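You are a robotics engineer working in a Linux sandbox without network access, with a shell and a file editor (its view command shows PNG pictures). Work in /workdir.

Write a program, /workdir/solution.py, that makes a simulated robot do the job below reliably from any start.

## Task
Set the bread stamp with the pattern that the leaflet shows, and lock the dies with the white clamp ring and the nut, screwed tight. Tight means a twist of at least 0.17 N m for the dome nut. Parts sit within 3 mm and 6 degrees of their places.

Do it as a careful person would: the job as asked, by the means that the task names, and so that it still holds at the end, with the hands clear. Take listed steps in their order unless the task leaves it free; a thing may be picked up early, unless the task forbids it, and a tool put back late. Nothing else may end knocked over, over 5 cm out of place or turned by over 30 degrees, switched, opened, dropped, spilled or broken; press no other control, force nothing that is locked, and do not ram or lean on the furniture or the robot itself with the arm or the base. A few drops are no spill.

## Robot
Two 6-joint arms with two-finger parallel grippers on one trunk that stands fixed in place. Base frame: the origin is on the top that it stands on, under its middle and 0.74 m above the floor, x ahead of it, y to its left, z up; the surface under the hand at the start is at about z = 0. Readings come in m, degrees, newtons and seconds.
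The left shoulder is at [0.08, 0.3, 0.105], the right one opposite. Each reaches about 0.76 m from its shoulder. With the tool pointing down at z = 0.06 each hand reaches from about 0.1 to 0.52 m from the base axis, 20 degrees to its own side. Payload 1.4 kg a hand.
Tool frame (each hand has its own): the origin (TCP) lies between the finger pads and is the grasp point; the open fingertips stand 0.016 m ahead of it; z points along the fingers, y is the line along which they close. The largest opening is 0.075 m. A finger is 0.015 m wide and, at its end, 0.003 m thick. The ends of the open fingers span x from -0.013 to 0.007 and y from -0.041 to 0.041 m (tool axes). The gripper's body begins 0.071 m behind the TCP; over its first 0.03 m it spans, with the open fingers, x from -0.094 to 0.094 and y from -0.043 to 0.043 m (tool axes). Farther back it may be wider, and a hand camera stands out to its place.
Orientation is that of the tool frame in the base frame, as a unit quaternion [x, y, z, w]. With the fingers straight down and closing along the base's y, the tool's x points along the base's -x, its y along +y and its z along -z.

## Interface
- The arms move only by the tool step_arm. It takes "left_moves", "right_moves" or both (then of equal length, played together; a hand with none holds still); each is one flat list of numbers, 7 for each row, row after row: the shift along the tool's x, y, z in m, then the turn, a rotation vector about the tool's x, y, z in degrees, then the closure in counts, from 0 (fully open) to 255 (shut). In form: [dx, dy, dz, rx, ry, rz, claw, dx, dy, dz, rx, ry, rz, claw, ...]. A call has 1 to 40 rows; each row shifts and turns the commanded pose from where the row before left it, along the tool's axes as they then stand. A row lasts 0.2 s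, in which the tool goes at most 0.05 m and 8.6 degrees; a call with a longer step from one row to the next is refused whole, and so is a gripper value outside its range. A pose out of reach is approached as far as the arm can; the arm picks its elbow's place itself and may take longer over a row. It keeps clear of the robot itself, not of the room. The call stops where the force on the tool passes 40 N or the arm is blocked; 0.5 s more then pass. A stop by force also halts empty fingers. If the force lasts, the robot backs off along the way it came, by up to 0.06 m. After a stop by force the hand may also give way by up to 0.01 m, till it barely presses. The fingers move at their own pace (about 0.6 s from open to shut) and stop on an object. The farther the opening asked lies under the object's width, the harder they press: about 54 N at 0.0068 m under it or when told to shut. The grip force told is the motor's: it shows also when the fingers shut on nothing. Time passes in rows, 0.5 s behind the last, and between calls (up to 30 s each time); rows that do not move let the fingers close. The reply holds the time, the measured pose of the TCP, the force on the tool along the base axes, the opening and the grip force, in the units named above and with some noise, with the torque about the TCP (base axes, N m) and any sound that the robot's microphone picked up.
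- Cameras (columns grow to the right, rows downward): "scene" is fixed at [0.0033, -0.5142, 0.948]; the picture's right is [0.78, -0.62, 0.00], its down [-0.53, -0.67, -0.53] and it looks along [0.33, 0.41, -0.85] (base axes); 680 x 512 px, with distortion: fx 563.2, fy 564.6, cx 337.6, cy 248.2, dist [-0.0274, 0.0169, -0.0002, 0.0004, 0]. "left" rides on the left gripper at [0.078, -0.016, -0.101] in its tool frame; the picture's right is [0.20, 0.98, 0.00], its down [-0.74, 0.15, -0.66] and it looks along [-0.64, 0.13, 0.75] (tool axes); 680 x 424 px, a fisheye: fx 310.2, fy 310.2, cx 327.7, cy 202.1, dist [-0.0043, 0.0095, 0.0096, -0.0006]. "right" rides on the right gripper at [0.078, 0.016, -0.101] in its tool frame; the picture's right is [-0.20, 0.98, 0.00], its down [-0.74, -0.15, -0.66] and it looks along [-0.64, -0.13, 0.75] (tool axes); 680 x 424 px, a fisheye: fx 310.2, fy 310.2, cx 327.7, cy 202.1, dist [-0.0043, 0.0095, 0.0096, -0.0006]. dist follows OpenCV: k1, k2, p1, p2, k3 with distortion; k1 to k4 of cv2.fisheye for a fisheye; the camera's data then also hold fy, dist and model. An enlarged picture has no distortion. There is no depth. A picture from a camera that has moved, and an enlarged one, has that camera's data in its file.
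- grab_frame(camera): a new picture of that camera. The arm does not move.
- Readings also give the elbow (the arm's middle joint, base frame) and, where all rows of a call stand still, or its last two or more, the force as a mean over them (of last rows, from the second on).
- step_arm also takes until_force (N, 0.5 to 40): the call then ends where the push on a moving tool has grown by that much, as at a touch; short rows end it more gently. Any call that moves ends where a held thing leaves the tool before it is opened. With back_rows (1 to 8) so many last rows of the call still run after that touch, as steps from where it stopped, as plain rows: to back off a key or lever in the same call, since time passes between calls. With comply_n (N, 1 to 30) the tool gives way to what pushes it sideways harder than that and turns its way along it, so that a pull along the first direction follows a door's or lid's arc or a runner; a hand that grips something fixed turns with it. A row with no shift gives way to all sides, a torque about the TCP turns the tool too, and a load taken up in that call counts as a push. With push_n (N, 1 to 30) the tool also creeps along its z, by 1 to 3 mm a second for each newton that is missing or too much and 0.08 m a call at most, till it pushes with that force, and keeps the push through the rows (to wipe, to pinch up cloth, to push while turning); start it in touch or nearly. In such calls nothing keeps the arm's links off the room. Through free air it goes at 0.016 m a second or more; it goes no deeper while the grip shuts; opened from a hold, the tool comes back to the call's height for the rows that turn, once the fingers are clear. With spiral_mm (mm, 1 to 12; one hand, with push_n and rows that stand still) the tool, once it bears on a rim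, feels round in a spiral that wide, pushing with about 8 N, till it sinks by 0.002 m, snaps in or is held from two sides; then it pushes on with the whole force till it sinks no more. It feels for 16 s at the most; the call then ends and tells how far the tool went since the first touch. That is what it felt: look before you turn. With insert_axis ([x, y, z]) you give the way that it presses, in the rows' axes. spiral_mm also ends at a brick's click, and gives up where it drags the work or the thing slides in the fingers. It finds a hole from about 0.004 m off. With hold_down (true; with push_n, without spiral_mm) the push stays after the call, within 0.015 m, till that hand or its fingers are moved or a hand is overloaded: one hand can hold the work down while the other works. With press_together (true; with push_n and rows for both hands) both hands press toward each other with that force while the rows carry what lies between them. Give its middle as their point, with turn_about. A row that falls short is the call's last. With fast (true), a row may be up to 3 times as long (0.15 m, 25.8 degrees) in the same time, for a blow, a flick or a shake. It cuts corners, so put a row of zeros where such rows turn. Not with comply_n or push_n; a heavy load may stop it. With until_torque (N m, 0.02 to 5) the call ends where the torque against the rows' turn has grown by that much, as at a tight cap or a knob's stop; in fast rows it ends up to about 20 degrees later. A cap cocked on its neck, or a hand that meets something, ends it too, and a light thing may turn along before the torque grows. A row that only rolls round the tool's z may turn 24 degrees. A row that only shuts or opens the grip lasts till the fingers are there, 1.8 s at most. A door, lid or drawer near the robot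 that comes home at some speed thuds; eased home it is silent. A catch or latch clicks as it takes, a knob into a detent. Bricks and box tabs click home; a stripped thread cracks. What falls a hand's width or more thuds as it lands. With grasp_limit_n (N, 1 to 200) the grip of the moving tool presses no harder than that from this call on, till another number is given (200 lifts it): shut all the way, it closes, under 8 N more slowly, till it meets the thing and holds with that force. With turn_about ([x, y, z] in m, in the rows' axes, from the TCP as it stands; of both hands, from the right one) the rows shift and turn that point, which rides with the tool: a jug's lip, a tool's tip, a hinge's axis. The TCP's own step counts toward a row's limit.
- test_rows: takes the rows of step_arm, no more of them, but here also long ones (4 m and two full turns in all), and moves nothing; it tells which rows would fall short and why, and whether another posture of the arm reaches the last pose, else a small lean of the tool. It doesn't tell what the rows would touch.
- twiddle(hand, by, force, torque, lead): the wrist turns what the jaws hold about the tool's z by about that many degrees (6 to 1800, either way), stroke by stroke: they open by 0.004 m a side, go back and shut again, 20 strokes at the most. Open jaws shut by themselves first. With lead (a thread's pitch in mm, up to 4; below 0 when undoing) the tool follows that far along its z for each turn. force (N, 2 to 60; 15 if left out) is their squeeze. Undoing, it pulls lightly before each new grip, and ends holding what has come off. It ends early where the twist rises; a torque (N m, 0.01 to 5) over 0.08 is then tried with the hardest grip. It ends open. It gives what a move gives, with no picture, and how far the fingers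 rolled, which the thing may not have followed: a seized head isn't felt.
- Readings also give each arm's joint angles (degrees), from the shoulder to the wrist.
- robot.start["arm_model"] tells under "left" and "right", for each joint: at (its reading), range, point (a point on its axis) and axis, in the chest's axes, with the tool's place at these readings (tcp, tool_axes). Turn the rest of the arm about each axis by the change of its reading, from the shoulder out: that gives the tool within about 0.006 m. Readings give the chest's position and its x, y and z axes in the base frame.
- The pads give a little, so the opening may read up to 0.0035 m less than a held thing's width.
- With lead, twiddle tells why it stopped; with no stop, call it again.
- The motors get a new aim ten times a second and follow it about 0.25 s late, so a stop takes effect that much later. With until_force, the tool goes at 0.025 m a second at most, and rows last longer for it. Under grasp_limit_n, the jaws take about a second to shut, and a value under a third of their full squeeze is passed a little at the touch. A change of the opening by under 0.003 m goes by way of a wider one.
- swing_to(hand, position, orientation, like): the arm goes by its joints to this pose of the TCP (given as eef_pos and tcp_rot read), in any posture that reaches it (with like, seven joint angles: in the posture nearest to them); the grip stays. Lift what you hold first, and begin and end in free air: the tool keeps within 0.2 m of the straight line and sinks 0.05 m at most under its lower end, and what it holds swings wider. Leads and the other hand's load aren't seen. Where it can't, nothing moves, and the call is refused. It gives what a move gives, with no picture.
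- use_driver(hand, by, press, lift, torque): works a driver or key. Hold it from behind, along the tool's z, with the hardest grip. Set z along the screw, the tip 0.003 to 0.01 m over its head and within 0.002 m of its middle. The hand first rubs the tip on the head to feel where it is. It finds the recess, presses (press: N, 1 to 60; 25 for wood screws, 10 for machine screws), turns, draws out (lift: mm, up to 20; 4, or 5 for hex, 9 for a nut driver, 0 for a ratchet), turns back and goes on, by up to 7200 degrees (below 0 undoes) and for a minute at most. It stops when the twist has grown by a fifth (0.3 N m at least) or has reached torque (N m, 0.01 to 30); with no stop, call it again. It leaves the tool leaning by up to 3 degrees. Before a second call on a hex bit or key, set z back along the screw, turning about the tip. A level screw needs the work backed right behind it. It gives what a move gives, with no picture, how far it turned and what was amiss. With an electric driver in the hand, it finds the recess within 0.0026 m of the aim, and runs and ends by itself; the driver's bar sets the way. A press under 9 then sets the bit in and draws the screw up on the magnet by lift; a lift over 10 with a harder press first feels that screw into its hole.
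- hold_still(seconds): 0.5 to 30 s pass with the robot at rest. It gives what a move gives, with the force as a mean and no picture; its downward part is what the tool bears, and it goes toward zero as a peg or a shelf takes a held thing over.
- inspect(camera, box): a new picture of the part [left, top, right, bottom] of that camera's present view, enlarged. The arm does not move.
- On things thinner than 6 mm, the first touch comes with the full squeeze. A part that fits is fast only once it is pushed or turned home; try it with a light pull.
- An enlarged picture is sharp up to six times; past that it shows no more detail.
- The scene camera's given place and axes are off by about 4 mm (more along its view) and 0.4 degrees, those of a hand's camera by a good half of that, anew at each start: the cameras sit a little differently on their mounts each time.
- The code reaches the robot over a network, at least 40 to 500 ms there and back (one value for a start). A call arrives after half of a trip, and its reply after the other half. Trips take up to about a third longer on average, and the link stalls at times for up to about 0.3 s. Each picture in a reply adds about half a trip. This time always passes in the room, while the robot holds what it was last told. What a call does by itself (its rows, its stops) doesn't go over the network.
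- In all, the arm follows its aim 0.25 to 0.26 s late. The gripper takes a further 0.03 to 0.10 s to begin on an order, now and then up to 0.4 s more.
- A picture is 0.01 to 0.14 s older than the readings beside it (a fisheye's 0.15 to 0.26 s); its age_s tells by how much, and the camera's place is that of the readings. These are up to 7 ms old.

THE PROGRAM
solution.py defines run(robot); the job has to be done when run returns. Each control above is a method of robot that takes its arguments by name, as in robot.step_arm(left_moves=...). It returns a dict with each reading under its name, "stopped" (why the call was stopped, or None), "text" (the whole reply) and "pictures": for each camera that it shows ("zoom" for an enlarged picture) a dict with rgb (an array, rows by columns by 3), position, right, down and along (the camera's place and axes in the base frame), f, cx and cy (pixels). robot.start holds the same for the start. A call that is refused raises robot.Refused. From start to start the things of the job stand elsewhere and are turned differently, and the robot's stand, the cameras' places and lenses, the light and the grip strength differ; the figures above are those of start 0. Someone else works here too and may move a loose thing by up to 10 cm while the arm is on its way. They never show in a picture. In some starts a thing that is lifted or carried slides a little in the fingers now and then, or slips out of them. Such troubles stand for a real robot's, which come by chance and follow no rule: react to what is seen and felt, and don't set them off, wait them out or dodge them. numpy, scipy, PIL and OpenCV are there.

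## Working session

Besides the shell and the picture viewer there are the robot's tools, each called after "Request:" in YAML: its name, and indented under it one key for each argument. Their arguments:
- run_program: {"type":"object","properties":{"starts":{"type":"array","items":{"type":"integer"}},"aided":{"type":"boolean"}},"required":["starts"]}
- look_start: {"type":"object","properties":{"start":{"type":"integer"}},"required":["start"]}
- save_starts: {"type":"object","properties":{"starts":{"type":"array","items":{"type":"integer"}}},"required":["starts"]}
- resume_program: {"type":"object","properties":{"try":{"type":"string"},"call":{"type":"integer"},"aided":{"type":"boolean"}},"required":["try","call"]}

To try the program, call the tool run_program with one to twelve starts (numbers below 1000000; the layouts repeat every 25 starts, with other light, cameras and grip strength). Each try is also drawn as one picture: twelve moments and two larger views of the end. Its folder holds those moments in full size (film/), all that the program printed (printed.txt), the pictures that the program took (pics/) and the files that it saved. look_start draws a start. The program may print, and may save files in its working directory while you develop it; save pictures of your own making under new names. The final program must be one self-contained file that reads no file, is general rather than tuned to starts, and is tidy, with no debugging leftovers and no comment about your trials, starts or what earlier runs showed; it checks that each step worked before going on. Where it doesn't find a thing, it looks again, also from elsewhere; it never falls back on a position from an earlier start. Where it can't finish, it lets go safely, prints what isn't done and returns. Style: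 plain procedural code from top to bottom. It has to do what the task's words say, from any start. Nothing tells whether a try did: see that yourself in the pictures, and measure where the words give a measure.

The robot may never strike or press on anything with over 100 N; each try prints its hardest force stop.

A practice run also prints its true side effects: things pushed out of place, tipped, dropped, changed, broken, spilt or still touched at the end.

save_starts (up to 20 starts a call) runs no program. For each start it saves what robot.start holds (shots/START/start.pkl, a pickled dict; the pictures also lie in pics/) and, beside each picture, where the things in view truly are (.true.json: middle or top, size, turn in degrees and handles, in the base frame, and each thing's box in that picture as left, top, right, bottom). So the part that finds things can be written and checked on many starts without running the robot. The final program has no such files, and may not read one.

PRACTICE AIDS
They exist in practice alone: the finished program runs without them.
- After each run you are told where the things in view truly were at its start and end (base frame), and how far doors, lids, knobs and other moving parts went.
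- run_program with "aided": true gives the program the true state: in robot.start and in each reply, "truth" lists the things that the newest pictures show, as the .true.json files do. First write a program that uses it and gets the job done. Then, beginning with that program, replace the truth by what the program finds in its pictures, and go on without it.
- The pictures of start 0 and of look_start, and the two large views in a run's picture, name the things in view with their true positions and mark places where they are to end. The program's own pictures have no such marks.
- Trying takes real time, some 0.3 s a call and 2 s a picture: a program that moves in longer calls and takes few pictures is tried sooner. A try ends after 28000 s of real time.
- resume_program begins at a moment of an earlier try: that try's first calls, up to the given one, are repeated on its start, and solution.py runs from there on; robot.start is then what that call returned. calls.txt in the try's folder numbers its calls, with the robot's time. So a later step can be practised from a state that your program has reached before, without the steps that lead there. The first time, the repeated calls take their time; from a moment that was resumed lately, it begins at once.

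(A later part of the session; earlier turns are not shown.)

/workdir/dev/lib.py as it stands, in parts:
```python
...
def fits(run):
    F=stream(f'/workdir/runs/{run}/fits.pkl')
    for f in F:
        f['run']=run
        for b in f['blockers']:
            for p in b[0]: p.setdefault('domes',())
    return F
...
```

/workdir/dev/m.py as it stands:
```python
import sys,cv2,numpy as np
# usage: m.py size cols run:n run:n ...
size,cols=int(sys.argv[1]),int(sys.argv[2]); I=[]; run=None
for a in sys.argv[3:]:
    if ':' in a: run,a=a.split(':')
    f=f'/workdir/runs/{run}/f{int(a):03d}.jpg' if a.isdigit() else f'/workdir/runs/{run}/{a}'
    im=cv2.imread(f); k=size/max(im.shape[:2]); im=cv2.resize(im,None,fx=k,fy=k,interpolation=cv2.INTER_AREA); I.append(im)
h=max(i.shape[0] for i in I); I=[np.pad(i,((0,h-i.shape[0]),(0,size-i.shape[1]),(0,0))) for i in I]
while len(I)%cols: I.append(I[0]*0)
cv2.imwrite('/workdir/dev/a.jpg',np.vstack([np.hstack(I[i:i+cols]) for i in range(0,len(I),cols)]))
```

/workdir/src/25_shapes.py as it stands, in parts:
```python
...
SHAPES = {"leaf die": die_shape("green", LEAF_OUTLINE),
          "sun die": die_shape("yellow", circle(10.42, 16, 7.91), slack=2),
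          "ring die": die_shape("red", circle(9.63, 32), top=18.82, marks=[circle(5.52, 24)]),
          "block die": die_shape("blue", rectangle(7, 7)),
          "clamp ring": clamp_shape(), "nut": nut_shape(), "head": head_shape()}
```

```bash
cd /workdir && cat src/80_work.py src/90_run.py
```

```text
# ---------------------------------------------------------------- taking a part and setting it down

def held_pose(arm):
    return tool_at(arm, arm["q"]) @ arm["grip"]


def short_of(arm, part, grasp, distance):
    """The posture that far short of the grasp: over it, or back along the fingers if the part has fallen over."""
    if tilt_of(part["pose"]) > 30:
        return posture(arm, part["pose"] @ grasp @ shift(0, 0, -distance))
    return raised(arm, posture(arm, part["pose"] @ grasp), distance)


def approach(job, plan):
    """Bring the open fingers round the part. False if they do not get there, or it lies otherwise than planned."""
    part, arm, grasp, planned = plan["part"], plan["arm"], plan["grasp"], plan["part"]["pose"]
    make_room_for(job, arm)
    close, clear = (short_of(arm, part, grasp, distance) for distance in (2 * MM, 0.04))
    roomy = [extra for extra in (22 * MM, 16 * MM) if clearance(job, arm, close, plan["width"] + extra, part) > 2 * MM]
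    set_fingers(job, arm, plan["width"] + max(roomy, default=10 * MM))
    if not travel(job, arm, clear):
        arm["failed"].append(planned @ grasp)
        return False
    for reach, distances in ((0.03, (25 * MM, 7 * MM)), (0.008, ())):
        seen, change = see_part(job, arm, part, reach), inv(planned) @ part["pose"]
        if not (seen and norm(change[:3, 3]) < 0.02 and norm(turn_of(change)) < 12
                and np.isfinite(lenient_costs(job, arm, part, (part["pose"] @ grasp)[None], arm["width"]))):
            trace("replan")
            glide(job, arm, clear)
            if not seen:
                arm["failed"].append(planned @ grasp)
                find_again(job, part)
            return False
        for distance in distances:
            glide(job, arm, short_of(arm, part, grasp, distance))
    settle(job, arm, PADS, tool_at(arm, short_of(arm, part, grasp, 6 * MM)) @ PADS, 1.2 * MM)
    if tilt_of(part["pose"]) > 30:
        glide(job, arm, short_of(arm, part, grasp, 0))
    else:
        set_fingers(job, arm, plan["width"] + 8 * MM)
        lift(job, arm, ((part["pose"] @ grasp - tool_at(arm, arm["q"])) @ PADS)[2, 3])
    trace("  at grasp", offset(tool_at(arm, arm["q"]) @ PADS, part["pose"] @ grasp @ PADS), arm["force"])
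    return True


def pick(job, plan):
    """Take the part with the planned grasp and lift it. False if it did not come along."""
    if not approach(job, plan):
        return False
    part, arm, tool = plan["part"], plan["arm"], tool_at(plan["arm"], plan["arm"]["q"])
    set_fingers(job, arm, 0, grasp_limit_n=200)
    trace("closed", arm["width"] / MM, plan["width"] / MM)
    arm.update(held=part, grip=inv(tool) @ part["pose"], grip_share=0)
    part["state"] = "held"
    lift(job, arm, 0.03)
    if see_held(job, arm):
        return True
    arm["failed"].append(tool)
    job["fallen"].add(part["kind"])
    if not is_empty(arm):
        lift(job, arm, -0.029)
    leave(job, arm)
    return False


def let_go(job, arm, opening):
    arm["held"].update(pose=held_pose(arm), state="loose")
    arm["held"] = None
    set_fingers(job, arm, arm["width"] + opening)
    lift(job, arm, 0.04)


def leave(job, arm):
    """Let go of the part, if the fingers still have it, and find out how it lies."""
    part, gone = arm["held"], is_empty(arm)
    let_go(job, arm, 12 * MM)
    if gone or not see_part(job, arm, part, 0.025):
        find_again(job, part)


def put_down(job, arm, wanted):
    """Set the held part on the table, in the wanted pose if the arm gets there, or else as best it can."""
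    kind = arm["held"]["kind"]
    for _ in range(4):
        goal, before = None if is_empty(arm) else plan_landing(job, arm, wanted), arm["grip"]
        if goal is None:
            break
        arrived = travel(job, arm, raised(arm, posture(arm, goal @ inv(before)), 0.03))
        trace("landing", goal[:3, 3] / MM, tilt_of(goal), arrived)
        see_held(job, arm)
        if not arrived:
            wanted = None
            arm["failed"].append(goal @ inv(before))
        elif tilt_of(inv(before) @ arm["grip"]) < 8:
            break
    if not is_empty(arm):
        glide(job, arm, raised(arm, arm["q"], -lowest(kind, held_pose(arm)) - 1.5 * MM), 0.005, until_force=20)
    if tilt_of(held_pose(arm)) > 10:
        job["fallen"].add(kind)
    trace("  released", tilt_of(held_pose(arm)), lowest(kind, held_pose(arm)) / MM, arm["force"])
    leave(job, arm)


def lower_onto(job, arm, head, seat):
    """Lower the held part to its seat. If it does not get there, raise it again and return False."""
    height = (inv(head @ seat) @ held_pose(arm))[2, 3]
    glide(job, arm, raised(arm, arm["q"], -height - 1.5 * MM), 0.004)
    seen = see_head(job, arm, learn=False)
    left = inv((head if seen is None else seen) @ seat) @ held_pose(arm)
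    trace("  down", left[:3, 3] / MM, turn_of(left), arm["force"], "tool", (arm["grip"] @ inv(left))[:3, :3] @ left[:3, 3] / MM)
    if left[2, 3] < (2.5 if arm["held"]["kind"] in PERIOD else 1.8) * MM:
        return True
    lift(job, arm, height - (inv(head @ seat) @ held_pose(arm))[2, 3])
    return False


def insert(job, arm, seats):
    """Line the held part up just over a seat and lower it. If that fails, it ends held clear of the head."""
    entry, hover = (STUD_TOP - 1 * MM, STUD_TOP + 4 * MM) if arm["held"]["kind"] in PERIOD else (6 * MM, 12.5 * MM)
    head, asides = job["head"], [(0, 0), (0, 0), *circle(1, 4) * MM]
    for attempt in range(20):
        costs = lenient_costs(job, arm, arm["held"], job["head"] @ seats @ inv(arm["grip"]), arm["width"] + 6 * MM)
        if np.isinf(costs.min()) or not asides:
            break
        q = posture(arm, head @ shift(*asides[0], entry - seats[0, 2, 3]) @ seats @ inv(arm["grip"]))
        best = np.argmin(costs + abs(q - arm["q"]).max(1) * (0.3 if attempt else 0.003))
        over = raised(arm, q[best], hover - entry)
        goal = tool_at(arm, over) @ arm["grip"]
        off, lean = offset(held_pose(arm), goal), tilt_of(inv(goal) @ held_pose(arm))
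        trace("  off", off, lean)
        if not attempt or norm(off[:2]) > 8 or max(lean, abs(off[3])) > 10:
            if not travel(job, arm, raised(arm, q[best], 0.042 - entry)):
                break
        elif abs(off[2]) > 8 or lean > 2.5:
            glide(job, arm, raised(arm, over, 1.5 * MM))
        elif settle(job, arm, arm["grip"], goal, 0.55 * MM) and norm(off[:2]) < 3:
            if lower_onto(job, arm, head, seats[best]):
                return True
            asides.pop(0)
        head = see_head(job, arm) if see_held(job, arm) else None
        if head is None:
            break
    arm["failed"].append(tool_at(arm, arm["q"]))
    job["fallen"].add(arm["held"]["kind"])
    lift(job, arm, 0.02)
    return False


def is_seated(job, arm, part, seat):
    """Check a part that was let go over its seat, if need be from two sides. If it is not in, it counts as loose."""
    kind = part["kind"]
    rest = shift(0, 0, CLAMP_HOME) if kind == "clamp ring" else seat
    part.update(pose=job["head"] @ rest, state="set")
    for second_look in (False, True):
        if second_look:
            go_and_face(job, arm, part["pose"][:3, 3], 0.17, avoid=[arm["q"]])
        head, seen = see_on_head(job, arm, part)
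        if seen is not None:
            off, sight = offset(rest, seen)[:3], unit((inv(head) @ eye_of(arm) - seen)[:3, 3])
            if norm(np.cross(off, sight)) < 1.8 and off[2] < 2.2 and tilt_of(seen) < (6 if kind == "nut" else 3.5):
                if kind in PERIOD:
                    part["pose"] = job["head"] @ shift(0, 0, rest[2, 3]) @ spin(2, bearing(seen[:, 0]))
                return True
    part["state"] = "loose"
    if seen is None:
        find_again(job, part)
    else:
        part["pose"] = job["head"] @ seen
    return False


def set_part(job, kind, pocket):
    """Bring a part of that kind to its seat on the head. Returns the part, or None."""
    seats, dead_ends = seats_for(kind, pocket), 0
    for _ in range(30):
        loose = loose_parts(job, kind)
        if not loose:
            if not find_another(job, kind):
                return None
            continue
        in_the_way = [part for part in loose if part["pose"][2, 3] > 0.05]
        plan = min((plan_transfer(job, part, seats) for part in in_the_way or loose), key=lambda plan: plan["cost"])
        part, arm = plan["part"], plan["arm"]
        trace("PLAN", kind, pocket, arm["name"], plan["cost"], "lean", 180 - tilt_of(plan["grasp"]), part["pose"][:3, 3] / MM, tilt_of(part["pose"]), "" if plan["direct"] else "relay")
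        if np.isinf(plan["cost"]):
            dead_ends += 1
            if dead_ends > 4:
                return None
            find_again(job, part)
        elif pick(job, plan):
            lowered = plan["direct"] and insert(job, arm, seats)
            if lowered or is_empty(arm) and norm((held_pose(arm) - job["head"] @ seats[0])[:2, 3]) < 0.01:
                let_go(job, arm, 7 * MM)
                if is_seated(job, arm, part, seats[0]):
                    return part
            else:
                put_down(job, arm, plan["stop"])
    return None


# ---------------------------------------------------------------- screwing the nut down

PITCH = 1 * MM
TWIST = 0.3  # N m beyond the wrist's friction; well over the 0.17 N m that count as tight


def stroke_postures(arm, head, height, tools):
    sinking = np.array([shift(0, 0, height - PITCH * STROKE_STEP / 360 * k) for k in range(len(tools))])
    return posture(arm, head @ sinking @ tools)


def tighten(job, arm, path, friction):
    """Turn on in small steps. True once the nut has twice borne the twist at rest."""
    borne = 0
    for q in along(path, 4.5):
        drive(job, arm, [q, q, q, q])
        trace("  twist", arm["moment"][2] * 100, arm["width"] / MM, (arm["q"] - arm["aim"])[5])
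        borne += arm["moment"][2] > friction + TWIST
        if borne == 2:
            drive(job, arm, [arm["q"]])
            return True
    return False


def surround_nut(job, arm, nut, tools):
    """Look at the nut and centre the open fingers on it. Returns the postures of a stroke, or None."""
    head, seen = see_on_head(job, arm, nut)
    if seen is None or norm(seen[:2, 3]) > 3 * MM:
        return None
    height = np.clip(seen[2, 3], NUT_HOME, STUD_TOP)
    nut["pose"] = job["head"] @ shift(0, 0, height)
    path = stroke_postures(arm, head, height, tools)
    glide(job, arm, path[0])
    settle(job, arm, PADS, tool_at(arm, path[0]) @ PADS, 1.6 * MM)
    return path


def screw_down(job, nut):
    """Turn the nut stroke by stroke till it bears on the clamp ring, then tighten it. False if that fails."""
    choice = plan_stroke(job, nut)
    if choice is None:
        return False
    arm, tools = choice
    trace("STROKE", arm["name"], len(tools), 180 - tilt_of(tools[0]))
    make_room_for(job, arm)
    set_fingers(job, arm, NUT_OPENING)
    if not travel(job, arm, raised(arm, posture(arm, job["head"] @ shift(0, 0, NUT_STARTED) @ tools[0]), 0.03)):
        return False
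    surround_nut(job, arm, nut, tools)
    drag, stalls, tight, turned = [], 0, False, 0
    while not tight and stalls < 4 and turned < 10 * 360:
        path = surround_nut(job, arm, nut, tools)
        if path is None:
            break
        at_home = stalls and nut["pose"][2, 3] < HEAD_HEIGHT + NUT_HOME + (1 + stalls / 2) * MM
        set_fingers(job, arm, 0, grasp_limit_n=200 if at_home else 20)
        if arm["width"] < 18 * MM:
            set_fingers(job, arm, arm["width"] + 6 * MM)
            break
        if at_home:
            tight = tighten(job, arm, path, np.clip(np.median(drag or [0.1]), 0.03, 0.25))
        else:
            stalls = 0 if drive(job, arm, path[1:], until_torque=0.13) else stalls + 1
            drag += [arm["moment"][2]] * (not stalls)
        done = np.argmin(abs(path - arm["q"]).max(1))
        turned += max(done * STROKE_STEP, 60)
        trace("  stroke", turned, (nut["pose"][2, 3] - HEAD_HEIGHT) / MM, stalls, arm["width"] / MM, arm["force"], arm["moment"] * 100)
        set_fingers(job, arm, NUT_OPENING)
        if not tight:
            drive(job, arm, paced(arm, [arm["aim"], *path[done::-1]], 0.03))
            set_aim(job, arm, path[0])
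    lift(job, arm, 0.04)
    return tight


# ---------------------------------------------------------------- the job

def new_camera(start, name):
    grey = grey_of(start["pictures"][name])
    lens = make_view(start["pictures"][name], grey)
    return dict(name=name, grey=grey, lens=lens, pose=lens["pose"])


def new_arm(start, name):
    camera = new_camera(start, name)
    read = pose(Rotation.from_quat(start[name + "_tcp_rot"]).as_matrix(), start[name + "_eef_pos"])
    foot, mount = np.array([0.06, 0.3 if name == "left" else -0.3, 0.105]), inv(read) @ camera["pose"]
    q, width = solve(foot, read), start[name + "_width"]
    return dict(camera, foot=foot, mirror=np.array([-1, 1, 1, 1, -1, -1]) if name == "left" else 1, told_mounts=[mount],
                mount=mount, error=np.zeros(9), sightings=[], home=q, q=q, aim=q, width=width, asked_width=width,
                highest=HIGHEST.copy(), held=None, grip=None, failed=[])


def assemble(job):
    """Do the job. Returns what is left undone, or None."""
    if not find_head_and_leaflet(job):
        return "nothing is set: the stamp head or the leaflet was not found"
    if not all(learn_arm(job, arm) for arm in job["arms"]):
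        return "nothing is set: a hand's camera could not make out the stamp head"
    locate_head(job)
    steps = read_steps(job)
    if steps is None:
        return "nothing is set: the leaflet could not be read"
    kinds = [kind for kind, _ in steps]
    search(job, {**dict.fromkeys(DIES, 2), **{kind: kinds.count(kind) for kind in kinds}})
    trace("SURVEY", job["head"][:3, 3] / MM, bearing(job["head"][:, 0]), job["leaflet"][:3, 3] / MM, len(job["parts"]))
    for index, (kind, pocket) in enumerate(steps):
        part = set_part(job, kind, pocket)
        if part is None:
            return "not set: " + ", ".join(kinds[index:])
    for _ in range(4):
        if screw_down(job, part):
            return None
        if not is_seated(job, nearest_arm(job, job["head"][:3, 3]), part, inv(job["head"]) @ part["pose"]):
            part = set_part(job, "nut", None)
            if part is None:
                return "the nut is not on the stud"
    return "the nut is not tight"


def withdraw(job, arm):
    """Let go of whatever the hand has, and take it well clear of the work."""
    if arm["held"] is not None:
        put_down(job, arm, None)
    elif arm["asked_width"] == 0:
        set_fingers(job, arm, NUT_OPENING)
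        lift(job, arm, 0.04)
    park(job, arm)


def run(robot):
    robot = trace_robot(robot)
    start = robot.start
    arms = [new_arm(start, "left"), new_arm(start, "right")]
    job = dict(robot=robot, arms=arms, scene=new_camera(start, "scene"), table=[arm["foot"][:2] for arm in arms],
               head=None, leaflet=None, leaflet_score=0, votes=np.zeros((len(PRINTED_DIES), len(DIES))),
               parts=[], fallen=set(), mirages=[])
    try:
        undone = assemble(job)
    except robot.Refused as refusal:
        undone = f"the stamp is unfinished, because the robot refused a move ({refusal})"
    for arm in arms:
        try:
            withdraw(job, arm)
        except robot.Refused:
            undone = undone or f"the {arm['name']} hand is not drawn back"
    trace("END", undone)
    print(f"Not done: {undone}." if undone else "The dies are set and locked, and the nut is tight.")
```

```bash
cd /workdir/dev && cat h7.py && python h7.py 025 | tail -30 && cat ed.py && cat g1.py | head -60
```

```text
from lib import *
import re
R=[]
for d in sorted(sum((glob.glob(f'/workdir/runs/{p}_*') for p in sys.argv[1:]),[])):
    for l in open(d+'/out.txt'):
        m=re.search(r'PLAN .* (left|right) \S+ lean (\S+) \[([^\]]*)\] (\S+)',l)
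        if m: reach=norm(np.array(m.group(3).split(),float)[:2]-[60,300 if m.group(1)=='left' else -300]); tilt=float(m.group(4))
        m=re.search(r'at grasp \[([^\]]*)\] \[([^\]]*)\]',l)
        if m and tilt<30: R.append([reach,*map(float,m.group(1).split()),*map(float,m.group(2).split())])
R=np.array(R)
for lo,hi in((0,300),(300,400),(400,500),(500,580),(580,640),(640,800)):
    s=(R[:,0]>=lo)&(R[:,0]<hi); print(lo,hi,s.sum(),'z',np.percentile(R[s,3],[0,5,50,95,100]),'xy',np.percentile(norm(R[s,1:3],axis=1),[50,95,100]))
0 300 35 z [-0.7 -0.7 -0.1  0.6  1. ] xy [0.9 1.5 2.6]
300 400 37 z [-1.3 -0.9 -0.1  0.5  0.8] xy [0.8 2.1 2.7]
400 500 28 z [-5.2 -2.4 -0.2  1.2  1.6] xy [1.1 2.4 6.4]
500 580 12 z [-2.1 -2.1 -0.7  3.   3.3] xy [1.6 3.3 3.5]
580 640 2 z [-3.8 -3.6 -1.5  0.7  0.9] xy [2.2 2.5 2.6]
640 800 2 z [-3.2 -3.  -1.2  0.7  0.9] xy [0.5 0.6 0.6]
import glob,re
def sub(a,b):
    hits=[f for f in glob.glob('/workdir/src/*.py') for _ in range(open(f).read().count(a))]
    if len(hits)!=1: print('!! SUB FAILED',len(hits),a[:70]); return
    s=open(hits[0]).read(); open(hits[0],'w').write(s.replace(a,b))
def put(code,name=None):
    """replace a top-level function by code ('' deletes it)"""
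    name=name or re.match(r'\s*def (\w+)',code).group(1)
    for f in glob.glob('/workdir/src/*.py'):
        s=open(f).read(); m=re.search(r'^def '+name+r'\(.*?(?=^\S|\Z)',s,re.S|re.M)
        if m:
            open(f,'w').write(s[:m.start()]+(code.strip('\n')+'\n\n\n' if code else '')+s[m.end():]); return
    print('!! PUT FAILED',name)
from lib import *
TRUE=['leaf die','sun die','ring die']*3
def reading(view,T):
    o=''
    for index, centre in enumerate(PRINTED_DIES):
        pixels = project(view, apply(T, on_sheet(np.r_[circle(2, 6), circle(5, 12)] + centre)))[None]
        shares = [sample(likeness(view, SHAPES[kind][0]["colour"]), pixels).mean() for kind in DIES]
        in_sight = in_picture(view, pixels).all() and sample(view["open"], pixels).min() > 0.5
        o+='-' if not in_sight else '?' if 2*max(shares)-sum(shares)<=.6 else '+' if DIES[np.argmax(shares)]==TRUE[index] else 'X'
    return o
def cases(pat,tags=('page',)):
    for d in sorted(sum((glob.glob(f'/workdir/runs/{p}_*') for p in pat),[])):
        run=os.path.basename(d); s=int(d.split('start')[1]); F=[f for f in fits(run) if f['tag'] in tags]; C={c[0]:c for c in calls(run)}
        job=true_job(s%25)
        for a in job['arms']: a['mirror']=np.array([-1, 1, 1, 1, -1, -1]) if a['name']=='left' else 1
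        for f in F:
            name=C[f['call']][2]['camera']
            prev=[c for k,c in C.items() if k<f['call'] and 'left_joint angles' in c[3]]
            if prev: take_readings(job,prev[-1][3])
            else:
                for a in job['arms']: a['q']=a['home']
            view=view_of(f); told=pose(Rotation.from_matrix(np.array([view['right'],view['down'],view['along']]).T).as_matrix(),view['position'])
            view['open']=open_pixels(job,dict(view,pose=told))
            yield run,f,name,job,view
if __name__=='__main__':
    rows=[]
    for run,f,name,job,view in cases(sys.argv[1:]):
        T=f['T']; T2,share=fit(view,LEAFLET,T,(),(0.01,2),(3,))
        rows.append((name=='scene',share,f"{run[1:3]}_{run[9:]}:{f['n']} {share:.2f} {pictures_seen(view,T):.1f} {reading(view,T)}"))
    for k in(0,1): print(k,' | '.join(r[2] for r in sorted(rows) if r[0]==k))
```

```bash
cd /workdir && cat src/30_fit.py && cat dev/lib.py
```

```text
# ---------------------------------------------------------------- fitting a shape to a picture

HUES = {"red": (-15, 13), "brown": (17, 33), "yellow": (36, 66), "brass": (33, 62), "green": (78, 140),
        "blue": (195, 240)}


def make_view(picture, grey):
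    """A picture with its colour cast taken out, and the camera's pose as reported."""
    raw = cv2.GaussianBlur(picture["rgb"].astype(np.float32), (0, 0), 0.7)
    burnt = ramp(raw.min(2, keepdims=True), 200, 250)
    rgb = (raw / (grey + burnt * (1 - grey))).astype(np.float32)
    axes = np.array([picture["right"], picture["down"], picture["along"]]).T
    return dict(picture, rgb=rgb, hsv=cv2.cvtColor(cv2.GaussianBlur(rgb, (0, 0), 0.7) / 255, cv2.COLOR_RGB2HSV),
                pose=pose(Rotation.from_matrix(axes).as_matrix(), picture["position"]))


def project(view, points):
    """Pixels of points that are given in the camera's frame."""
    x, y, z = np.moveaxis(np.asarray(points, float), -1, 0)
    k = view.get("dist", (0, 0, 0, 0))
    if view.get("model") == "fisheye":
        r = np.hypot(x, y) + 1e-12
        a = np.minimum(np.arctan2(r, z), 1.5)
        scale = a * (1 + k[0] * a ** 2 + k[1] * a ** 4 + k[2] * a ** 6 + k[3] * a ** 8) / r
    else:
        z = np.maximum(z, 1e-3)
        r2 = np.minimum((x * x + y * y) / (z * z), 3)
        scale = (1 + k[0] * r2 + k[1] * r2 * r2) / z
    return np.stack([view["cx"] + view["f"] * x * scale, view["cy"] + view.get("fy", view["f"]) * y * scale], -1)


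def in_picture(view, pixels, border=3):
    return ((pixels >= border) & (pixels < np.array(view["rgb"].shape[1::-1]) - border - 1)).all(-1)


def sample(image, pixels):
    pixels = np.clip(pixels, -1e4, 1e4).astype(np.float32)
    return cv2.remap(image, pixels[..., 0], pixels[..., 1], cv2.INTER_LINEAR, borderMode=cv2.BORDER_REPLICATE)


def likeness(view, colour):
    """How much each pixel looks like that colour, from 0 to 1."""
    if colour not in view:
        hue, saturation, value = np.moveaxis(view["hsv"], -1, 0)
        if colour in HUES:
            low, high = HUES[colour]
            like = ramp(abs(wrap(hue - (low + high) / 2)) - (high - low) / 2, 3, -1)
            like = like * ramp(saturation, 0.12, 0.24) * ramp(value, 0.04, 0.1)
        else:
            like = ramp(saturation, 0.36, 0.22)
            if colour == "white":
                like = like * ramp(value, 0.2, 0.95)
        view[colour] = like.astype(np.float32)
    return view[colour]


def hidden(points, shape, T, grow=0.0):
    """Which points (camera frame) lie behind the shape that stands at T."""
    back = inv(T)
    local = apply(back, points)
    rays, lengths = unit(back[:3, 3] - local), norm(points, axis=1, keepdims=True)
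    result = np.zeros(len(points), bool)
    for body in (body for part in shape for body in part["solids"]):
        normals, offsets = body["planes"][:, :3], body["planes"][:, 3] - grow
        slope = rays @ normals.T + 1e-12
        cut = -(local @ normals.T + offsets) / slope
        result |= np.where(slope > 0, cut, lengths).min(1) > np.where(slope < 0, cut, 0).max(1).clip(0.2 * MM)
    for dome in (inv(dome) for part in shape for dome in part["domes"]):
        starts, ways = apply(dome, local), unit(rays @ dome[:3, :3].T)
        result |= norm(starts - (starts * ways).sum(1, keepdims=True).clip(None, 0) * ways, axis=1) < 0.98
    return result


def dome_outline(dome, eye):
    return apply(dome @ turn_onto(UP, unit(apply(inv(dome), eye))), level(circle(1 / MM, 32), 0))


def silhouette(view, shape, T, scale=1.0):
    mask = np.zeros([int(n * scale) for n in view["rgb"].shape[:2]], np.uint8)
    bodies = [[body["low"], body["high"]] for part in shape for body in part["solids"]]
    for ends in bodies + [[dome_outline(dome, inv(T)[:3, 3])] * 2 for part in shape for dome in part["domes"]]:
        pixels = (project(view, apply(T, ends)) + 0.5) * scale - 0.5
        low, high = np.round(np.clip(pixels, -4000, 4000) * 8).astype(np.int32)
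        for face in [low, high, *np.stack([low, high, np.roll(high, 1, 0), np.roll(low, 1, 0)], 1)]:
            cv2.fillPoly(mask, [face], 1, shift=3)
    return mask


def edge_points(view, shape, T, blockers, spacing):
    """Points on the visible edges (shape frame), the edges' directions, and which piece each belongs to."""
    eye = inv(T)[:3, 3]
    segments, owner = [], []
    for index, part in enumerate(shape):
        found = [part["edges"], *(loop(dome_outline(dome, eye)) for dome in part["domes"])]
        for body in part["solids"]:
            low, high = body["low"], body["high"]
            facing = (np.cross(np.roll(low, -1, 0) - low, high - low) * (eye - low)).sum(1) > 0
            found.append(np.stack([low, high], 1)[facing != np.roll(facing, 1)])
        segments.append(np.concatenate(found))
        owner.append(np.full(len(segments[-1]), index))
    segments, owner = np.concatenate(segments), np.concatenate(owner)
    ends = project(view, apply(T, segments))
    run = np.r_[0, np.cumsum(norm(ends[:, 1] - ends[:, 0], axis=1).clip(1e-3, 2000))]
    index, share = np.divmod(np.interp(np.arange(spacing / 2, run[-1], spacing), run, np.arange(len(run))), 1)
    index = index.astype(int)
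    along = segments[index, 1] - segments[index, 0]
    points = segments[index, 0] + along * share[:, None]
    seen = apply(T, points)
    keep = in_picture(view, project(view, seen)) & ~hidden(seen, shape, T)
    if "open" in view and len(seen):
        keep &= sample(view["open"], project(view, seen)[None])[0] > 0.5
    for other, place, grow in blockers:
        keep &= ~hidden(seen, other, place, grow)
    return points[keep], unit(along[keep]), owner[index][keep]


def edge_matches(view, shape, T, points, along, owner, reach):
    """Across each edge point: the normal, and the offsets and weights of the picture's four likeliest edges."""
    pixels = project(view, apply(T, points))
    tangent = unit(project(view, apply(T, points + along * 1e-4)) - pixels)
    normal = np.c_[tangent[:, 1], -tangent[:, 0]]
    steps = np.arange(-reach - 4, reach + 5.0)
    line = pixels[:, None] + normal[:, None] * steps[:, None]
    profile = sum(sample(view["rgb"], line + k * tangent[:, None]) for k in (-1.5, 0, 1.5)) / 3
    change = norm(profile[:, 2:] - profile[:, :-2], axis=2) / (profile[:, 1:-1].mean(2) + 60)
    before, middle, after = change[:, 2:-4], change[:, 3:-3], change[:, 4:-2]
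    weight = np.sqrt(ramp(middle, 0.025, 0.2)) * (middle >= before) * (middle > after)
    for index, part in enumerate(shape):
        mine = owner == index
        if part["colour"] in HUES and mine.any():
            like = sample(likeness(view, part["colour"]), line[mine])
            maybe = np.maximum(like, ramp(profile[mine].max(2), 215, 250)).clip(0.3 if part["domes"] else 0.1)
            covered = sample(silhouette(view, [part], T), line[mine][:, [reach + 1, reach + 7]]) > 0
            for side, cut in enumerate((slice(1, -7), slice(7, -1))):
                weight[mine] *= np.where(covered[:, side, None], maybe[:, cut], 1 - 0.6 * like[:, cut])
    weight *= in_picture(view, line[:, 4:-4])
    offset = steps[4:-4] + 0.5 * (before - after) / np.minimum(before - 2 * middle + after, -1e-6)
    best = np.argsort(-weight, axis=1)[:, :4]
    return normal, np.take_along_axis(offset, best, 1), np.take_along_axis(weight, best, 1)


def fit(view, shape, T, blockers=(), spread=(0.01, 3.0), reaches=(24, 12, 5, 3)):
    """Refine the pose T (camera frame) on the picture's edges.

    spread tells how far T may be off (m, degrees). Returns the pose and the share of its edges that were found.
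    """
    first, random, share = T, np.random.default_rng(0), 0.0
    scale = np.repeat([spread[0], np.radians(spread[1])], 3)
    for reach in reaches:
        points, along, owner = edge_points(view, shape, T, blockers, 9 if reach > 6 else 4)
        if len(points) < 20:
            return T, 0.0
        normal, offset, weight = edge_matches(view, shape, T, points, along, owner, reach)
        seen = apply(T, points)
        pull = view["f"] / seen[:, 2:] * np.c_[normal, -(normal * seen[:, :2]).sum(1) / seen[:, 2]]
        J = np.c_[pull, np.cross(seen - T[:3, 3], pull)] * scale
        prior = np.r_[first[:3, 3] - T[:3, 3], np.radians(turn_of(first @ inv(T)))] / scale
        x = np.zeros((40 if reach > 6 else 1, 6))
        scatter = np.linalg.cholesky(inv(J.T @ J / len(J) / (0.25 * reach) ** 2 + np.eye(6)))
        x[1:] = random.normal(size=(len(x) - 1, 6)) @ scatter.T
        for width in np.geomspace(0.3 * reach + 0.6, 0.06 * reach + 0.9, 8):
            miss = offset - (x @ J.T)[:, :, None]
            trust = weight / (1 + (miss / width) ** 2) ** 2
            pick = trust.argmax(2)[:, :, None]
            trust, miss = (np.take_along_axis(a, pick, 2)[:, :, 0] for a in (trust, miss))
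            stiff = 8 * width ** 2
            system = (trust[:, None] * J.T) @ J + stiff * np.eye(6)
            x += np.linalg.solve(system, ((trust * miss) @ J + stiff * (prior - x))[:, :, None])[:, :, 0]
        best = np.argmax(trust.sum(1) - 0.5 * ((x - prior) ** 2).sum(1))
        step, share = x[best] * scale, np.mean(ramp(trust[best], 0, 0.25))
        T = pose(turn(*np.degrees(step[3:]))[:3, :3] @ T[:3, :3], T[:3, 3] + step[:3])
    return T, share


def align(view, shape, guesses, blockers, reach):
    """Slide each guessed pose across the picture, by up to reach (m), onto the shape's colour. Best first."""
    scale = 0.25
    free = np.ones_like(silhouette(view, [], None, scale), np.float32)
    for other, place, _ in blockers:
        free[silhouette(view, other, place, scale) > 0] = 0
    like = cv2.resize(likeness(view, shape[0]["colour"]), free.shape[::-1], interpolation=cv2.INTER_AREA)
    pad = int(np.clip(reach * view["f"] * scale / max(guesses[0][2, 3], 0.05), 2, 120))
    like, free = np.pad(like * free, pad), np.pad(free, pad)
    results = []
    for T in guesses:
        inside = silhouette(view, shape, T, scale).astype(np.float32)
        band = cv2.dilate(inside, np.ones((3, 3)), iterations=2 + int(0.06 * np.sqrt(inside.sum()))) - inside
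        means = [(cv2.matchTemplate(like, m, cv2.TM_CCORR) + rest * 0.15 * m.sum())
                 / (cv2.matchTemplate(free, m, cv2.TM_CCORR) + 0.15 * m.sum() + 1)
                 for m, rest in ((inside, 0), (band, 0.5))]
        _, score, _, at = cv2.minMaxLoc(means[0] - means[1])
        moved = T[:3, 3] + np.r_[np.array(at) - pad, 0] * T[2, 3] / (view["f"] * scale)
        results.append((score, pose(T[:3, :3], unit(moved) * norm(T[:3, 3]))))
    return [T for _, T in sorted(results, key=lambda result: -result[0])]


import glob,os,json,pickle,time,sys
def trace(*a,**k): pass
trace_fit=trace_move=trace_truth=trace
for f in sorted(glob.glob('/workdir/src/*.py')): exec(compile(open(f).read(),f,'exec'))
np.set_printoptions(precision=1,suppress=True,linewidth=200)
def truth(s):
    T={}
    for s2 in (s%25,s%25+25):
        for c in ['scene','right','left']:
            if s2<40:
                for t in json.load(open(f'/workdir/shots/{s2}/pics/000_{c}.true.json'))['things']: T[(t['name'],tuple(t['centre']))]=t
    return list(T.values())
def dev_arm(start,name):
    p=start['pictures'][name]; grey=grey_of(p); lens=make_view(p,grey)
    read=pose(Rotation.from_quat(start[name+'_tcp_rot']).as_matrix(),start[name+'_eef_pos']); foot=np.array([.06,.3 if name=='left' else -.3,.105])
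    q=solve(foot,read); M=inv(read)@lens['pose']
    return dict(name=name,foot=foot,lens=lens,grey=grey,told_mounts=[M],mount=M,error=np.zeros(9),sightings=[],home=q,q=q,aim=q,width=FULL_WIDTH,asked_width=FULL_WIDTH,highest=HIGHEST.copy(),held=None,grip=None,failed=[])
def true_job(s):
    st=pickle.load(open(f'/workdir/shots/{s}/start.pkl','rb'))
    job=dict(arms=[dev_arm(st,n) for n in('left','right')],parts=[],start=st)
    for t in truth(s):
        P=shift(*t['centre'][:2],0)@spin(2,t['yaw'])
        if 'head' in t['name']: job['head']=P@shift(0,0,HEAD_HEIGHT)
        elif 'leaflet' in t['name']: job['leaflet']=P
        else: job['parts'].append(dict(kind=t['name'].replace('dome ',''),pose=P@shift(.0044*('die' in t['name']),0,0),state='loose',failed=[]))
    job['table']=[p['pose'][:2,3] for p in job['parts']]+[a['foot'][:2] for a in job['arms']]+[job['leaflet'][:2,3]]
    return job
def stream(path):
    f=open(path,'rb'); C=[]
    while True:
        try: C.append(pickle.load(f))
        except Exception: return C
def calls(run): return stream(f'/workdir/runs/{run}/calls.pkl')
_IDX={}
def fits(run):
    F=stream(f'/workdir/runs/{run}/fits.pkl')
    for f in F:
        f['run']=run
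        for b in f['blockers']:
            for p in b[0]: p.setdefault('domes',())
    return F
def view_of(f):
    run=f['run']; d=f'/workdir/runs/{run}/pics/'
    if run not in _IDX:
        _IDX[run]=[(j[:-5],json.load(open(j))) for j in sorted(glob.glob(d+'*.json')) if 'true' not in j]
        _IDX[run,'g']={c:grey_of(dict(rgb=cv2.imread(d+f'000_{c}.png')[:,:,::-1])) for c in('scene','left','right')}
    v=f['view']
    name,j=min(_IDX[run],key=lambda e:abs(e[1]['f']-v['f'])+abs(e[1]['cx']-v['cx'])+abs(e[1]['cy']-v['cy'])+1000*norm(np.array(e[1]['position'])-v['position']))
    rgb=cv2.imread(name+'.png')[:,:,::-1]
    grey=v.get('cast',_IDX[run,'g']['scene' if v['position'][2]>.7 else 'right'])
    return dict(make_view(dict(v,rgb=rgb),grey),pose=v['pose'])
def draw(view,shape,T,blockers,text=''):
    im=view['rgb'][:,:,::-1].clip(0,255).astype(np.uint8).copy()
    P,A,O=edge_points(view,shape,T,blockers,5)
    if len(P):
        n,off,w=edge_matches(view,shape,T,P,A,O,3); t=(w/(1+(off/1.08)**2)**2).max(1)
        for u,k in zip(project(view,apply(T,P)),t): cv2.circle(im,tuple(np.round(u*16).astype(int)),20,(255,255,0) if k>.12 else (255,0,255),-1,cv2.LINE_AA,4)
    cv2.putText(im,text,(5,25),0,.8,(255,0,255),2); return im
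def sheet(I,size=400,cols=4):
    I=[cv2.resize(i,None,fx=size/max(i.shape),fy=size/max(i.shape),interpolation=cv2.INTER_AREA) for i in I]
    I=[np.pad(i,((0,size-i.shape[0]),(0,size-i.shape[1]),(0,0))) for i in I]
    while len(I)%cols: I.append(I[0]*0)
    cv2.imwrite('/workdir/dev/a.jpg',np.vstack([np.hstack(I[i:i+cols]) for i in range(0,len(I),cols)]))
```

```bash
cd /workdir/dev && cat > i1.py <<'EOF'
from lib import *
KINDS=set(SHAPES)-{'head'}
rows=[]
for d in sorted(sum((glob.glob(f'/workdir/runs/{p}_*') for p in sys.argv[1:]),[])):
    run=os.path.basename(d)
    for f in fits(run):
        if f['tag'] in KINDS: rows.append((f['share'],run,f['n'],f['tag'],f['call']))
rows.sort()
print(len(rows)); 
for r in rows[:40]: print('%.2f'%r[0],*r[1:])
print(f.keys())
EOF
python i1.py 025; cat trace.py
```

```text
265
0.00 025_start314 94 nut 270
0.00 025_start322 33 leaf die 81
0.00 025_start309 126 nut 374
0.01 025_start300 53 sun die 144
0.03 025_start307 120 nut 347
0.33 025_start301 107 clamp ring 333
0.37 025_start307 44 leaf die 111
0.47 025_start301 67 sun die 200
0.49 025_start322 65 sun die 182
0.62 025_start320 53 sun die 162
0.63 025_start301 73 sun die 226
0.64 025_start312 80 sun die 217
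0.64 025_start307 47 leaf die 124
0.64 025_start301 66 sun die 197
0.67 025_start324 81 sun die 193
0.68 025_start317 77 ring die 212
0.68 025_start314 45 sun die 119
0.69 025_start301 70 sun die 213
0.69 025_start300 44 leaf die 117
0.70 025_start314 44 sun die 116
0.70 025_start318 60 sun die 146
0.70 025_start301 56 sun die 167
0.72 025_start309 87 ring die 243
0.72 025_start301 98 ring die 305
0.73 025_start312 149 ring die 414
0.73 025_start309 54 sun die 143
0.73 025_start324 92 ring die 224
0.74 025_start307 50 leaf die 143
0.74 025_start300 91 ring die 263
0.75 025_start314 25 leaf die 60
0.75 025_start312 139 ring die 384
0.75 025_start317 47 sun die 125
0.75 025_start303 52 sun die 145
0.75 025_start322 56 sun die 157
0.76 025_start309 115 clamp ring 340
0.76 025_start312 100 ring die 277
0.76 025_start320 52 sun die 159
0.76 025_start312 64 sun die 161
0.76 025_start317 57 sun die 151
0.76 025_start314 55 sun die 149
dict_keys(['n', 'tag', 'T', 'shape', 'blockers', 'share', 'call', 'view', 'run'])
import sys,time,pickle,os,cv2,numpy as np
np.set_printoptions(precision=1,suppress=True,linewidth=200)
TR=dict(f=open('out.txt','w'),n=0,t=0,t0=time.time(),calls=0,fits=open('fits.pkl','wb'),log=open('calls.pkl','wb'))
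def trace(*a):
    print(f"[{TR['calls']} {TR['t']:.0f}s]",*[round(float(x),2) if isinstance(x,(float,np.floating)) else x for x in a],file=TR['f'],flush=True)
def trace_move(arm,reply,n):
    if reply['stopped'] or abs(arm['q']-arm['aim']).max()>3 or 'sound' in reply['text'].lower():
        trace('  MOVE',arm['name'],n,reply['stopped'],'dq',arm['q']-arm['aim'],'q',arm['q'],'F',arm['force'],[l for l in reply['text'].split('\n') if not l.startswith(('left_','right_','chest','time','left joints','right joints'))])
def trace_fit(tag,view,shape,T,blockers,share,*more):
    TR['n']+=1
    trace(f" fit#{TR['n']}",tag,share,*more)
    im=view['rgb'][:,:,::-1].clip(0,255).astype(np.uint8).copy()
    pickle.dump(dict(n=TR['n'],tag=tag,T=T,shape=shape,blockers=blockers,share=share,call=view.get('call'),view={k:v for k,v in view.items() if np.size(v)<100}),TR['fits']); TR['fits'].flush()
    for u in project(view,apply(T,edge_points(view,shape,T,blockers,6)[0])): cv2.circle(im,tuple(np.round(u*16).astype(int)),16,(255,255,0),-1,cv2.LINE_AA,4)
    cv2.putText(im,f"{TR['n']} {tag} {share:.2f}",(5,25),0,.8,(255,0,255),2)
    cv2.imwrite(f"f{TR['n']:03d}.jpg",im)
def trace_robot(robot):
    class R:
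        def __getattr__(s,k):
            f=getattr(robot,k)
            if k in('start','Refused'): return f
            def g(**kw):
                TR['calls']+=1
                r=f(**kw); TR['t']=r.get('time',TR['t']); TR['last']=r
                for p in (r.get('pictures') or {}).values(): p['call']=TR['calls']
                pickle.dump((TR['calls'],k,kw,{a:b for a,b in r.items() if a!='pictures'},{n:{a:b for a,b in p.items() if a!='rgb'} for n,p in (r.get('pictures') or {}).items()}),TR['log']); TR['log'].flush()
                if r.get('truth'): TR['truth']=r['truth']
                return r
            return g
    return R()
def trace_truth(name,near=None):
    T=TR.get('truth') or []
    T=T['things'] if isinstance(T,dict) else T
    trace('   truth',[(t['centre'],t['yaw'],t['tilt']) for t in T if name in t['name'] and (near is None or np.linalg.norm(np.array(t['centre'])-near)<.06)])
```

```bash
cd /workdir && sed -n 215,372p src/60_survey.py
```

```text
            seen = find_head(job, camera) if job["head"] is None else None
            if seen is not None:
                job.update(head=on_level(eye_of(camera), seen, HEAD_HEIGHT), head_found_by=camera)
        if job["head"] is not None and job["leaflet_score"] >= 1.5:
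            break
    return job["head"] is not None and job["leaflet"] is not None


def learn_arm(job, arm):
    """Look at the head from several sides, to learn the camera's seat and the error of the arm's readings."""
    tried, clearest = [], 0.5
    while len(arm["sightings"]) < 3 and len(tried) < 6 and go_and_face(job, arm, job["head"][:3, 3], 0.2, avoid=tried):
        tried.append(arm["q"])
        if clearest < 0.85:
            mount, share = find_fingers(job, arm)
            if share > clearest:
                arm["mount"], clearest = mount, share
        seen = find_head(job, arm)
        if seen is not None:
            note_sighting(arm, seen @ nearest_sixth(eye_of(arm) @ seen, job["head"]), job["head"], HEAD_TRUST)
    arm["highest"][3] = min(HIGHEST[3], TRUE_BEND - arm["error"][3])
    trace("error", arm["name"], arm["error"], error_at_home(arm) / MM)
    return len(arm["sightings"]) > 1


def move_head(job, T):
    """Take the head to stand at T, and learn the arms' errors anew. Returns how badly that suits what they saw."""
    job["head"] = T
    for arm in job["arms"]:
        arm["error"] = np.zeros(9)
        arm["sightings"] = [(q, seen @ nearest_sixth(tool_at(arm, q) @ arm["mount"] @ seen, T), T, weight)
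                            for q, seen, _, weight in arm["sightings"]]
        calibrate(arm)
    return sum(arm["misfit"] for arm in job["arms"])


def nearest_sixth(head, other):
    """The turn by whole pockets that best lines the head's x up with that of the other pose."""
    return spin(2, 60 * round(bearing((inv(head) @ other)[:, 0]) / 60))


def locate_head(job):
    """The two arms know better than one camera where the head stands. Its first pocket lies as on the leaflet."""
    first = job["head"] @ nearest_sixth(job["head"], job["leaflet"])
    turned = min(range(-30, 30), key=lambda angle: min(angle ** 2 / 2, 1.5) + move_head(job, first @ spin(2, angle)))
    move_head(job, first @ spin(2, turned))
    change = shift(*-np.mean([error_at_home(arm)[:2] for arm in job["arms"]], 0), 0)
    move_head(job, change @ job["head"] @ nearest_sixth(job["head"], job["leaflet"]))
    if job["head_found_by"] is job["scene"]:
        job["scene"]["pose"] = change @ job["scene"]["pose"]
    trace("located", turned, change[:2, 3] / MM, *(arm["error"] for arm in job["arms"]))


def read_steps(job):
    """What goes where, in the leaflet's order: (kind, pocket) for the dies, then clamp ring and nut. Or None."""
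    tried, checked = [], False
    for arm in sorted(job["arms"], key=lambda arm: (inv(job["leaflet"]) @ shift(*arm["foot"]))[1, 3]) * 4:
        unread = [centre for centre, kind in zip(PRINTED_DIES, printed_dies(job, 0.55)) if kind is None]
        if checked and not unread:
            break
        target = apply(job["leaflet"], on_sheet(unread or [(0, 230)])[0])
        if go_and_face(job, arm, target, 0.33, (job["leaflet"] @ SHEET)[:3, 2], tried):
            tried.append(arm["q"])
            checked |= read_leaflet(job, arm, job["leaflet"]) or find_leaflet(job, arm)
    printed = printed_dies(job, 0.2)
    pattern, order = printed[:6], printed[6:]
    if None in pattern or order.count(None) > 1:
        return None
    order = [kind or min(pattern, key=order.count) for kind in order]
    pockets = sorted(range(6), key=lambda pocket: (order + pattern).index(pattern[pocket]))
    return [(pattern[pocket], pocket) for pocket in pockets] + [("clamp ring", None), ("nut", None)]


# ---------------------------------------------------------------- finding the parts

def nearest_arm(job, place):
    return min(job["arms"], key=lambda arm: norm(arm["foot"] - place))


def loose_parts(job, kind):
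    return [part for part in job["parts"] if part["kind"] == kind and part["state"] == "loose"]


def missing(job, wanted):
    return [kind for kind, number in wanted.items() if sum(part["kind"] == kind for part in job["parts"]) < number]


def examine(job, camera, kind, place):
    """The pose of a part of that kind that lies at the place, or None."""
    shape, view = SHAPES[kind], look(job, camera, around(place, 0.05))
    blockers = blockers_near(job, camera, place)
    T, share = recognise(job, view, kind, place - [0, 0, 0.01], blockers, 0.02)
    seen, coloured = view["pose"] @ T, likeness(view, shape[0]["colour"])[silhouette(view, shape, T) > 0]
    visible, whole = (len(edge_points(view, shape, T, things, 6)[0]) + 1 for things in (blockers, ()))
    upright, on_the_table = tilt_of(seen) < 6, abs(lowest(kind, seen)) < 0.035 * T[2, 3]
    needed = FOUND + 0.1 * (not upright) + 0.4 * ramp(visible / whole, 0.55, 0.15)
    trace_fit("scan " + kind, view, shape, T, blockers, share, seen[:3, 3] / MM, bearing(seen[:, 0]), tilt_of(seen), lowest(kind, seen) / MM, coloured.mean() if share else 0, visible, whole)
    if share < needed or coloured.mean() < 0.3:
        return None
    if upright and on_the_table:
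        return on_level(view["pose"], T, MIDDLE[2], MIDDLE)
    if kind not in job["fallen"] or not (on_the_table or over_tray(job, seen) or share > 0.75):
        return None
    return grounded(view["pose"], kind, seen) if on_the_table else seen


def scan(job, camera, wanted):
    """Add the parts that this camera shows to those known, till there are as many of each kind as wanted."""
    wide, centre = look(job, camera), job["head"][:3, 3]
    for kind in missing(job, wanted):
        colour, radius = SHAPES[kind][0]["colour"], 0.012 if kind == "nut" else 0.018
        places = spots(job, wide, colour, radius, 0.01, centre, 0.65)
        if kind in job["fallen"]:
            on_head = spots(job, wide, colour, radius, HEAD_HEIGHT + 0.018, centre, 0.06)[:2]
            smaller = [place for place in spots(job, wide, colour, 0.5 * radius, 0.015, centre, 0.65)
                       if all(norm(place - other) > 0.03 for other in places)]
            places = on_head * (camera is not job["scene"]) + places + smaller
        for place in places:
            taken = [apply(part["pose"], MIDDLE) for part in loose_parts(job, kind)]
            if kind not in missing(job, wanted) or any(norm(place - other) < 0.025 for other in taken):
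                continue
            seen = examine(job, camera, kind, place)
            known = [part["pose"] for part in job["parts"]] + job["mirages"] * (camera is job["scene"])
            if seen is not None and all(norm((other - seen)[:3, 3]) > 0.008 for other in known):
                job["parts"].append(dict(kind=kind, pose=seen, state="loose"))
                job["table"].append(seen[:2, 3])


def search(job, wanted, near=None):
    """Look till as many parts are known as wanted: near a place if there is one, from afar, and then all round."""
    all_round = [job["head"][:3, 3], *apply(job["head"], level(circle(280, 8)[[0, 4, 6, 7, 5, 1, 3]], -74))]
    close_by, tried = [near] * (near is not None), []
    for step in close_by + [job["scene"]] + close_by * 2 + job["arms"] + all_round:
        if not missing(job, wanted):
            return True
        if isinstance(step, dict):
            make_room_for(job, job["scene"])
            scan(job, step, wanted)
        elif go_and_face(job, nearest_arm(job, step), step, 0.27, avoid=tried[-2:]):
            tried.append(nearest_arm(job, step)["q"])
            scan(job, nearest_arm(job, step), wanted)
    return not missing(job, wanted)


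def find_another(job, kind, near=None):
    return search(job, {kind: 1 + sum(part["kind"] == kind for part in job["parts"])}, near)


def find_again(job, part):
    """The part is not where it was thought to be; from now on, its kind may also be found fallen over."""
    near = np.r_[part["pose"][:2, 3], HEAD_HEIGHT * over_tray(job, part["pose"])]
    trace("LOST", part["kind"], near / MM)
    job["parts"] = [other for other in job["parts"] if other is not part]
    job["mirages"].append(part["pose"])
    job["fallen"].add(part["kind"])
    find_another(job, part["kind"], near)
```

```bash
cd /workdir/dev && python m.py 420 4 025_start301:106 025_start301:107 025_start307:43 025_start307:44 025_start301:66 025_start301:67 025_start322:64 025_start322:65 && for x in "301 106" "307 43" "301 66" "322 64"; do set -- $x; grep -A2 "fit#$2 " ../runs/025_start$1/out.txt | cut -c1-160; done
```

```text
[327 391s]  fit#106 set ring die 0.79 [-1.7 -1.5 -1.3 -1.3] 0.86
[327 391s] PLAN clamp ring None left 1.96 lean 15.0 [455.5 178.2   0. ] 0.0 
[333 402s]  fit#107 clamp ring 0.33 [13.   5.4  5.8  1.9] 0.58 5.62
[107 158s]  fit#43 set leaf die 0.85 [ 0.5  0.3 -1.8 -0.2] 0.5
[107 158s] PLAN leaf die 3 left 28.42 lean 60.13 [748.3 107.2   0. ] 0.0 relay
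[111 172s]  fit#44 leaf die 0.37 [ -1.1 -17.7   0.2  -1.2] 2.32 -0.62
[197 229s]  fit#66 sun die 0.64 [14.3  3.3 -1.1  0.7] 1.1 -1.56
[200 232s]  fit#67 sun die 0.47 [-4.2  2.8 -5.1 -0.1] 1.29 -6.14
[200 232s] replan
[176 214s]  fit#64 set sun die 0.64 [-0.5  1.9 -2.4  0.1] 0.54
[176 214s] PLAN sun die 4 left 3.47 lean 20.0 [562.3 243.9   0. ] 0.0 
[182 223s]  fit#65 sun die 0.49 [-13.7   3.2  -4.5 135.1] 0.52 -4.73
```

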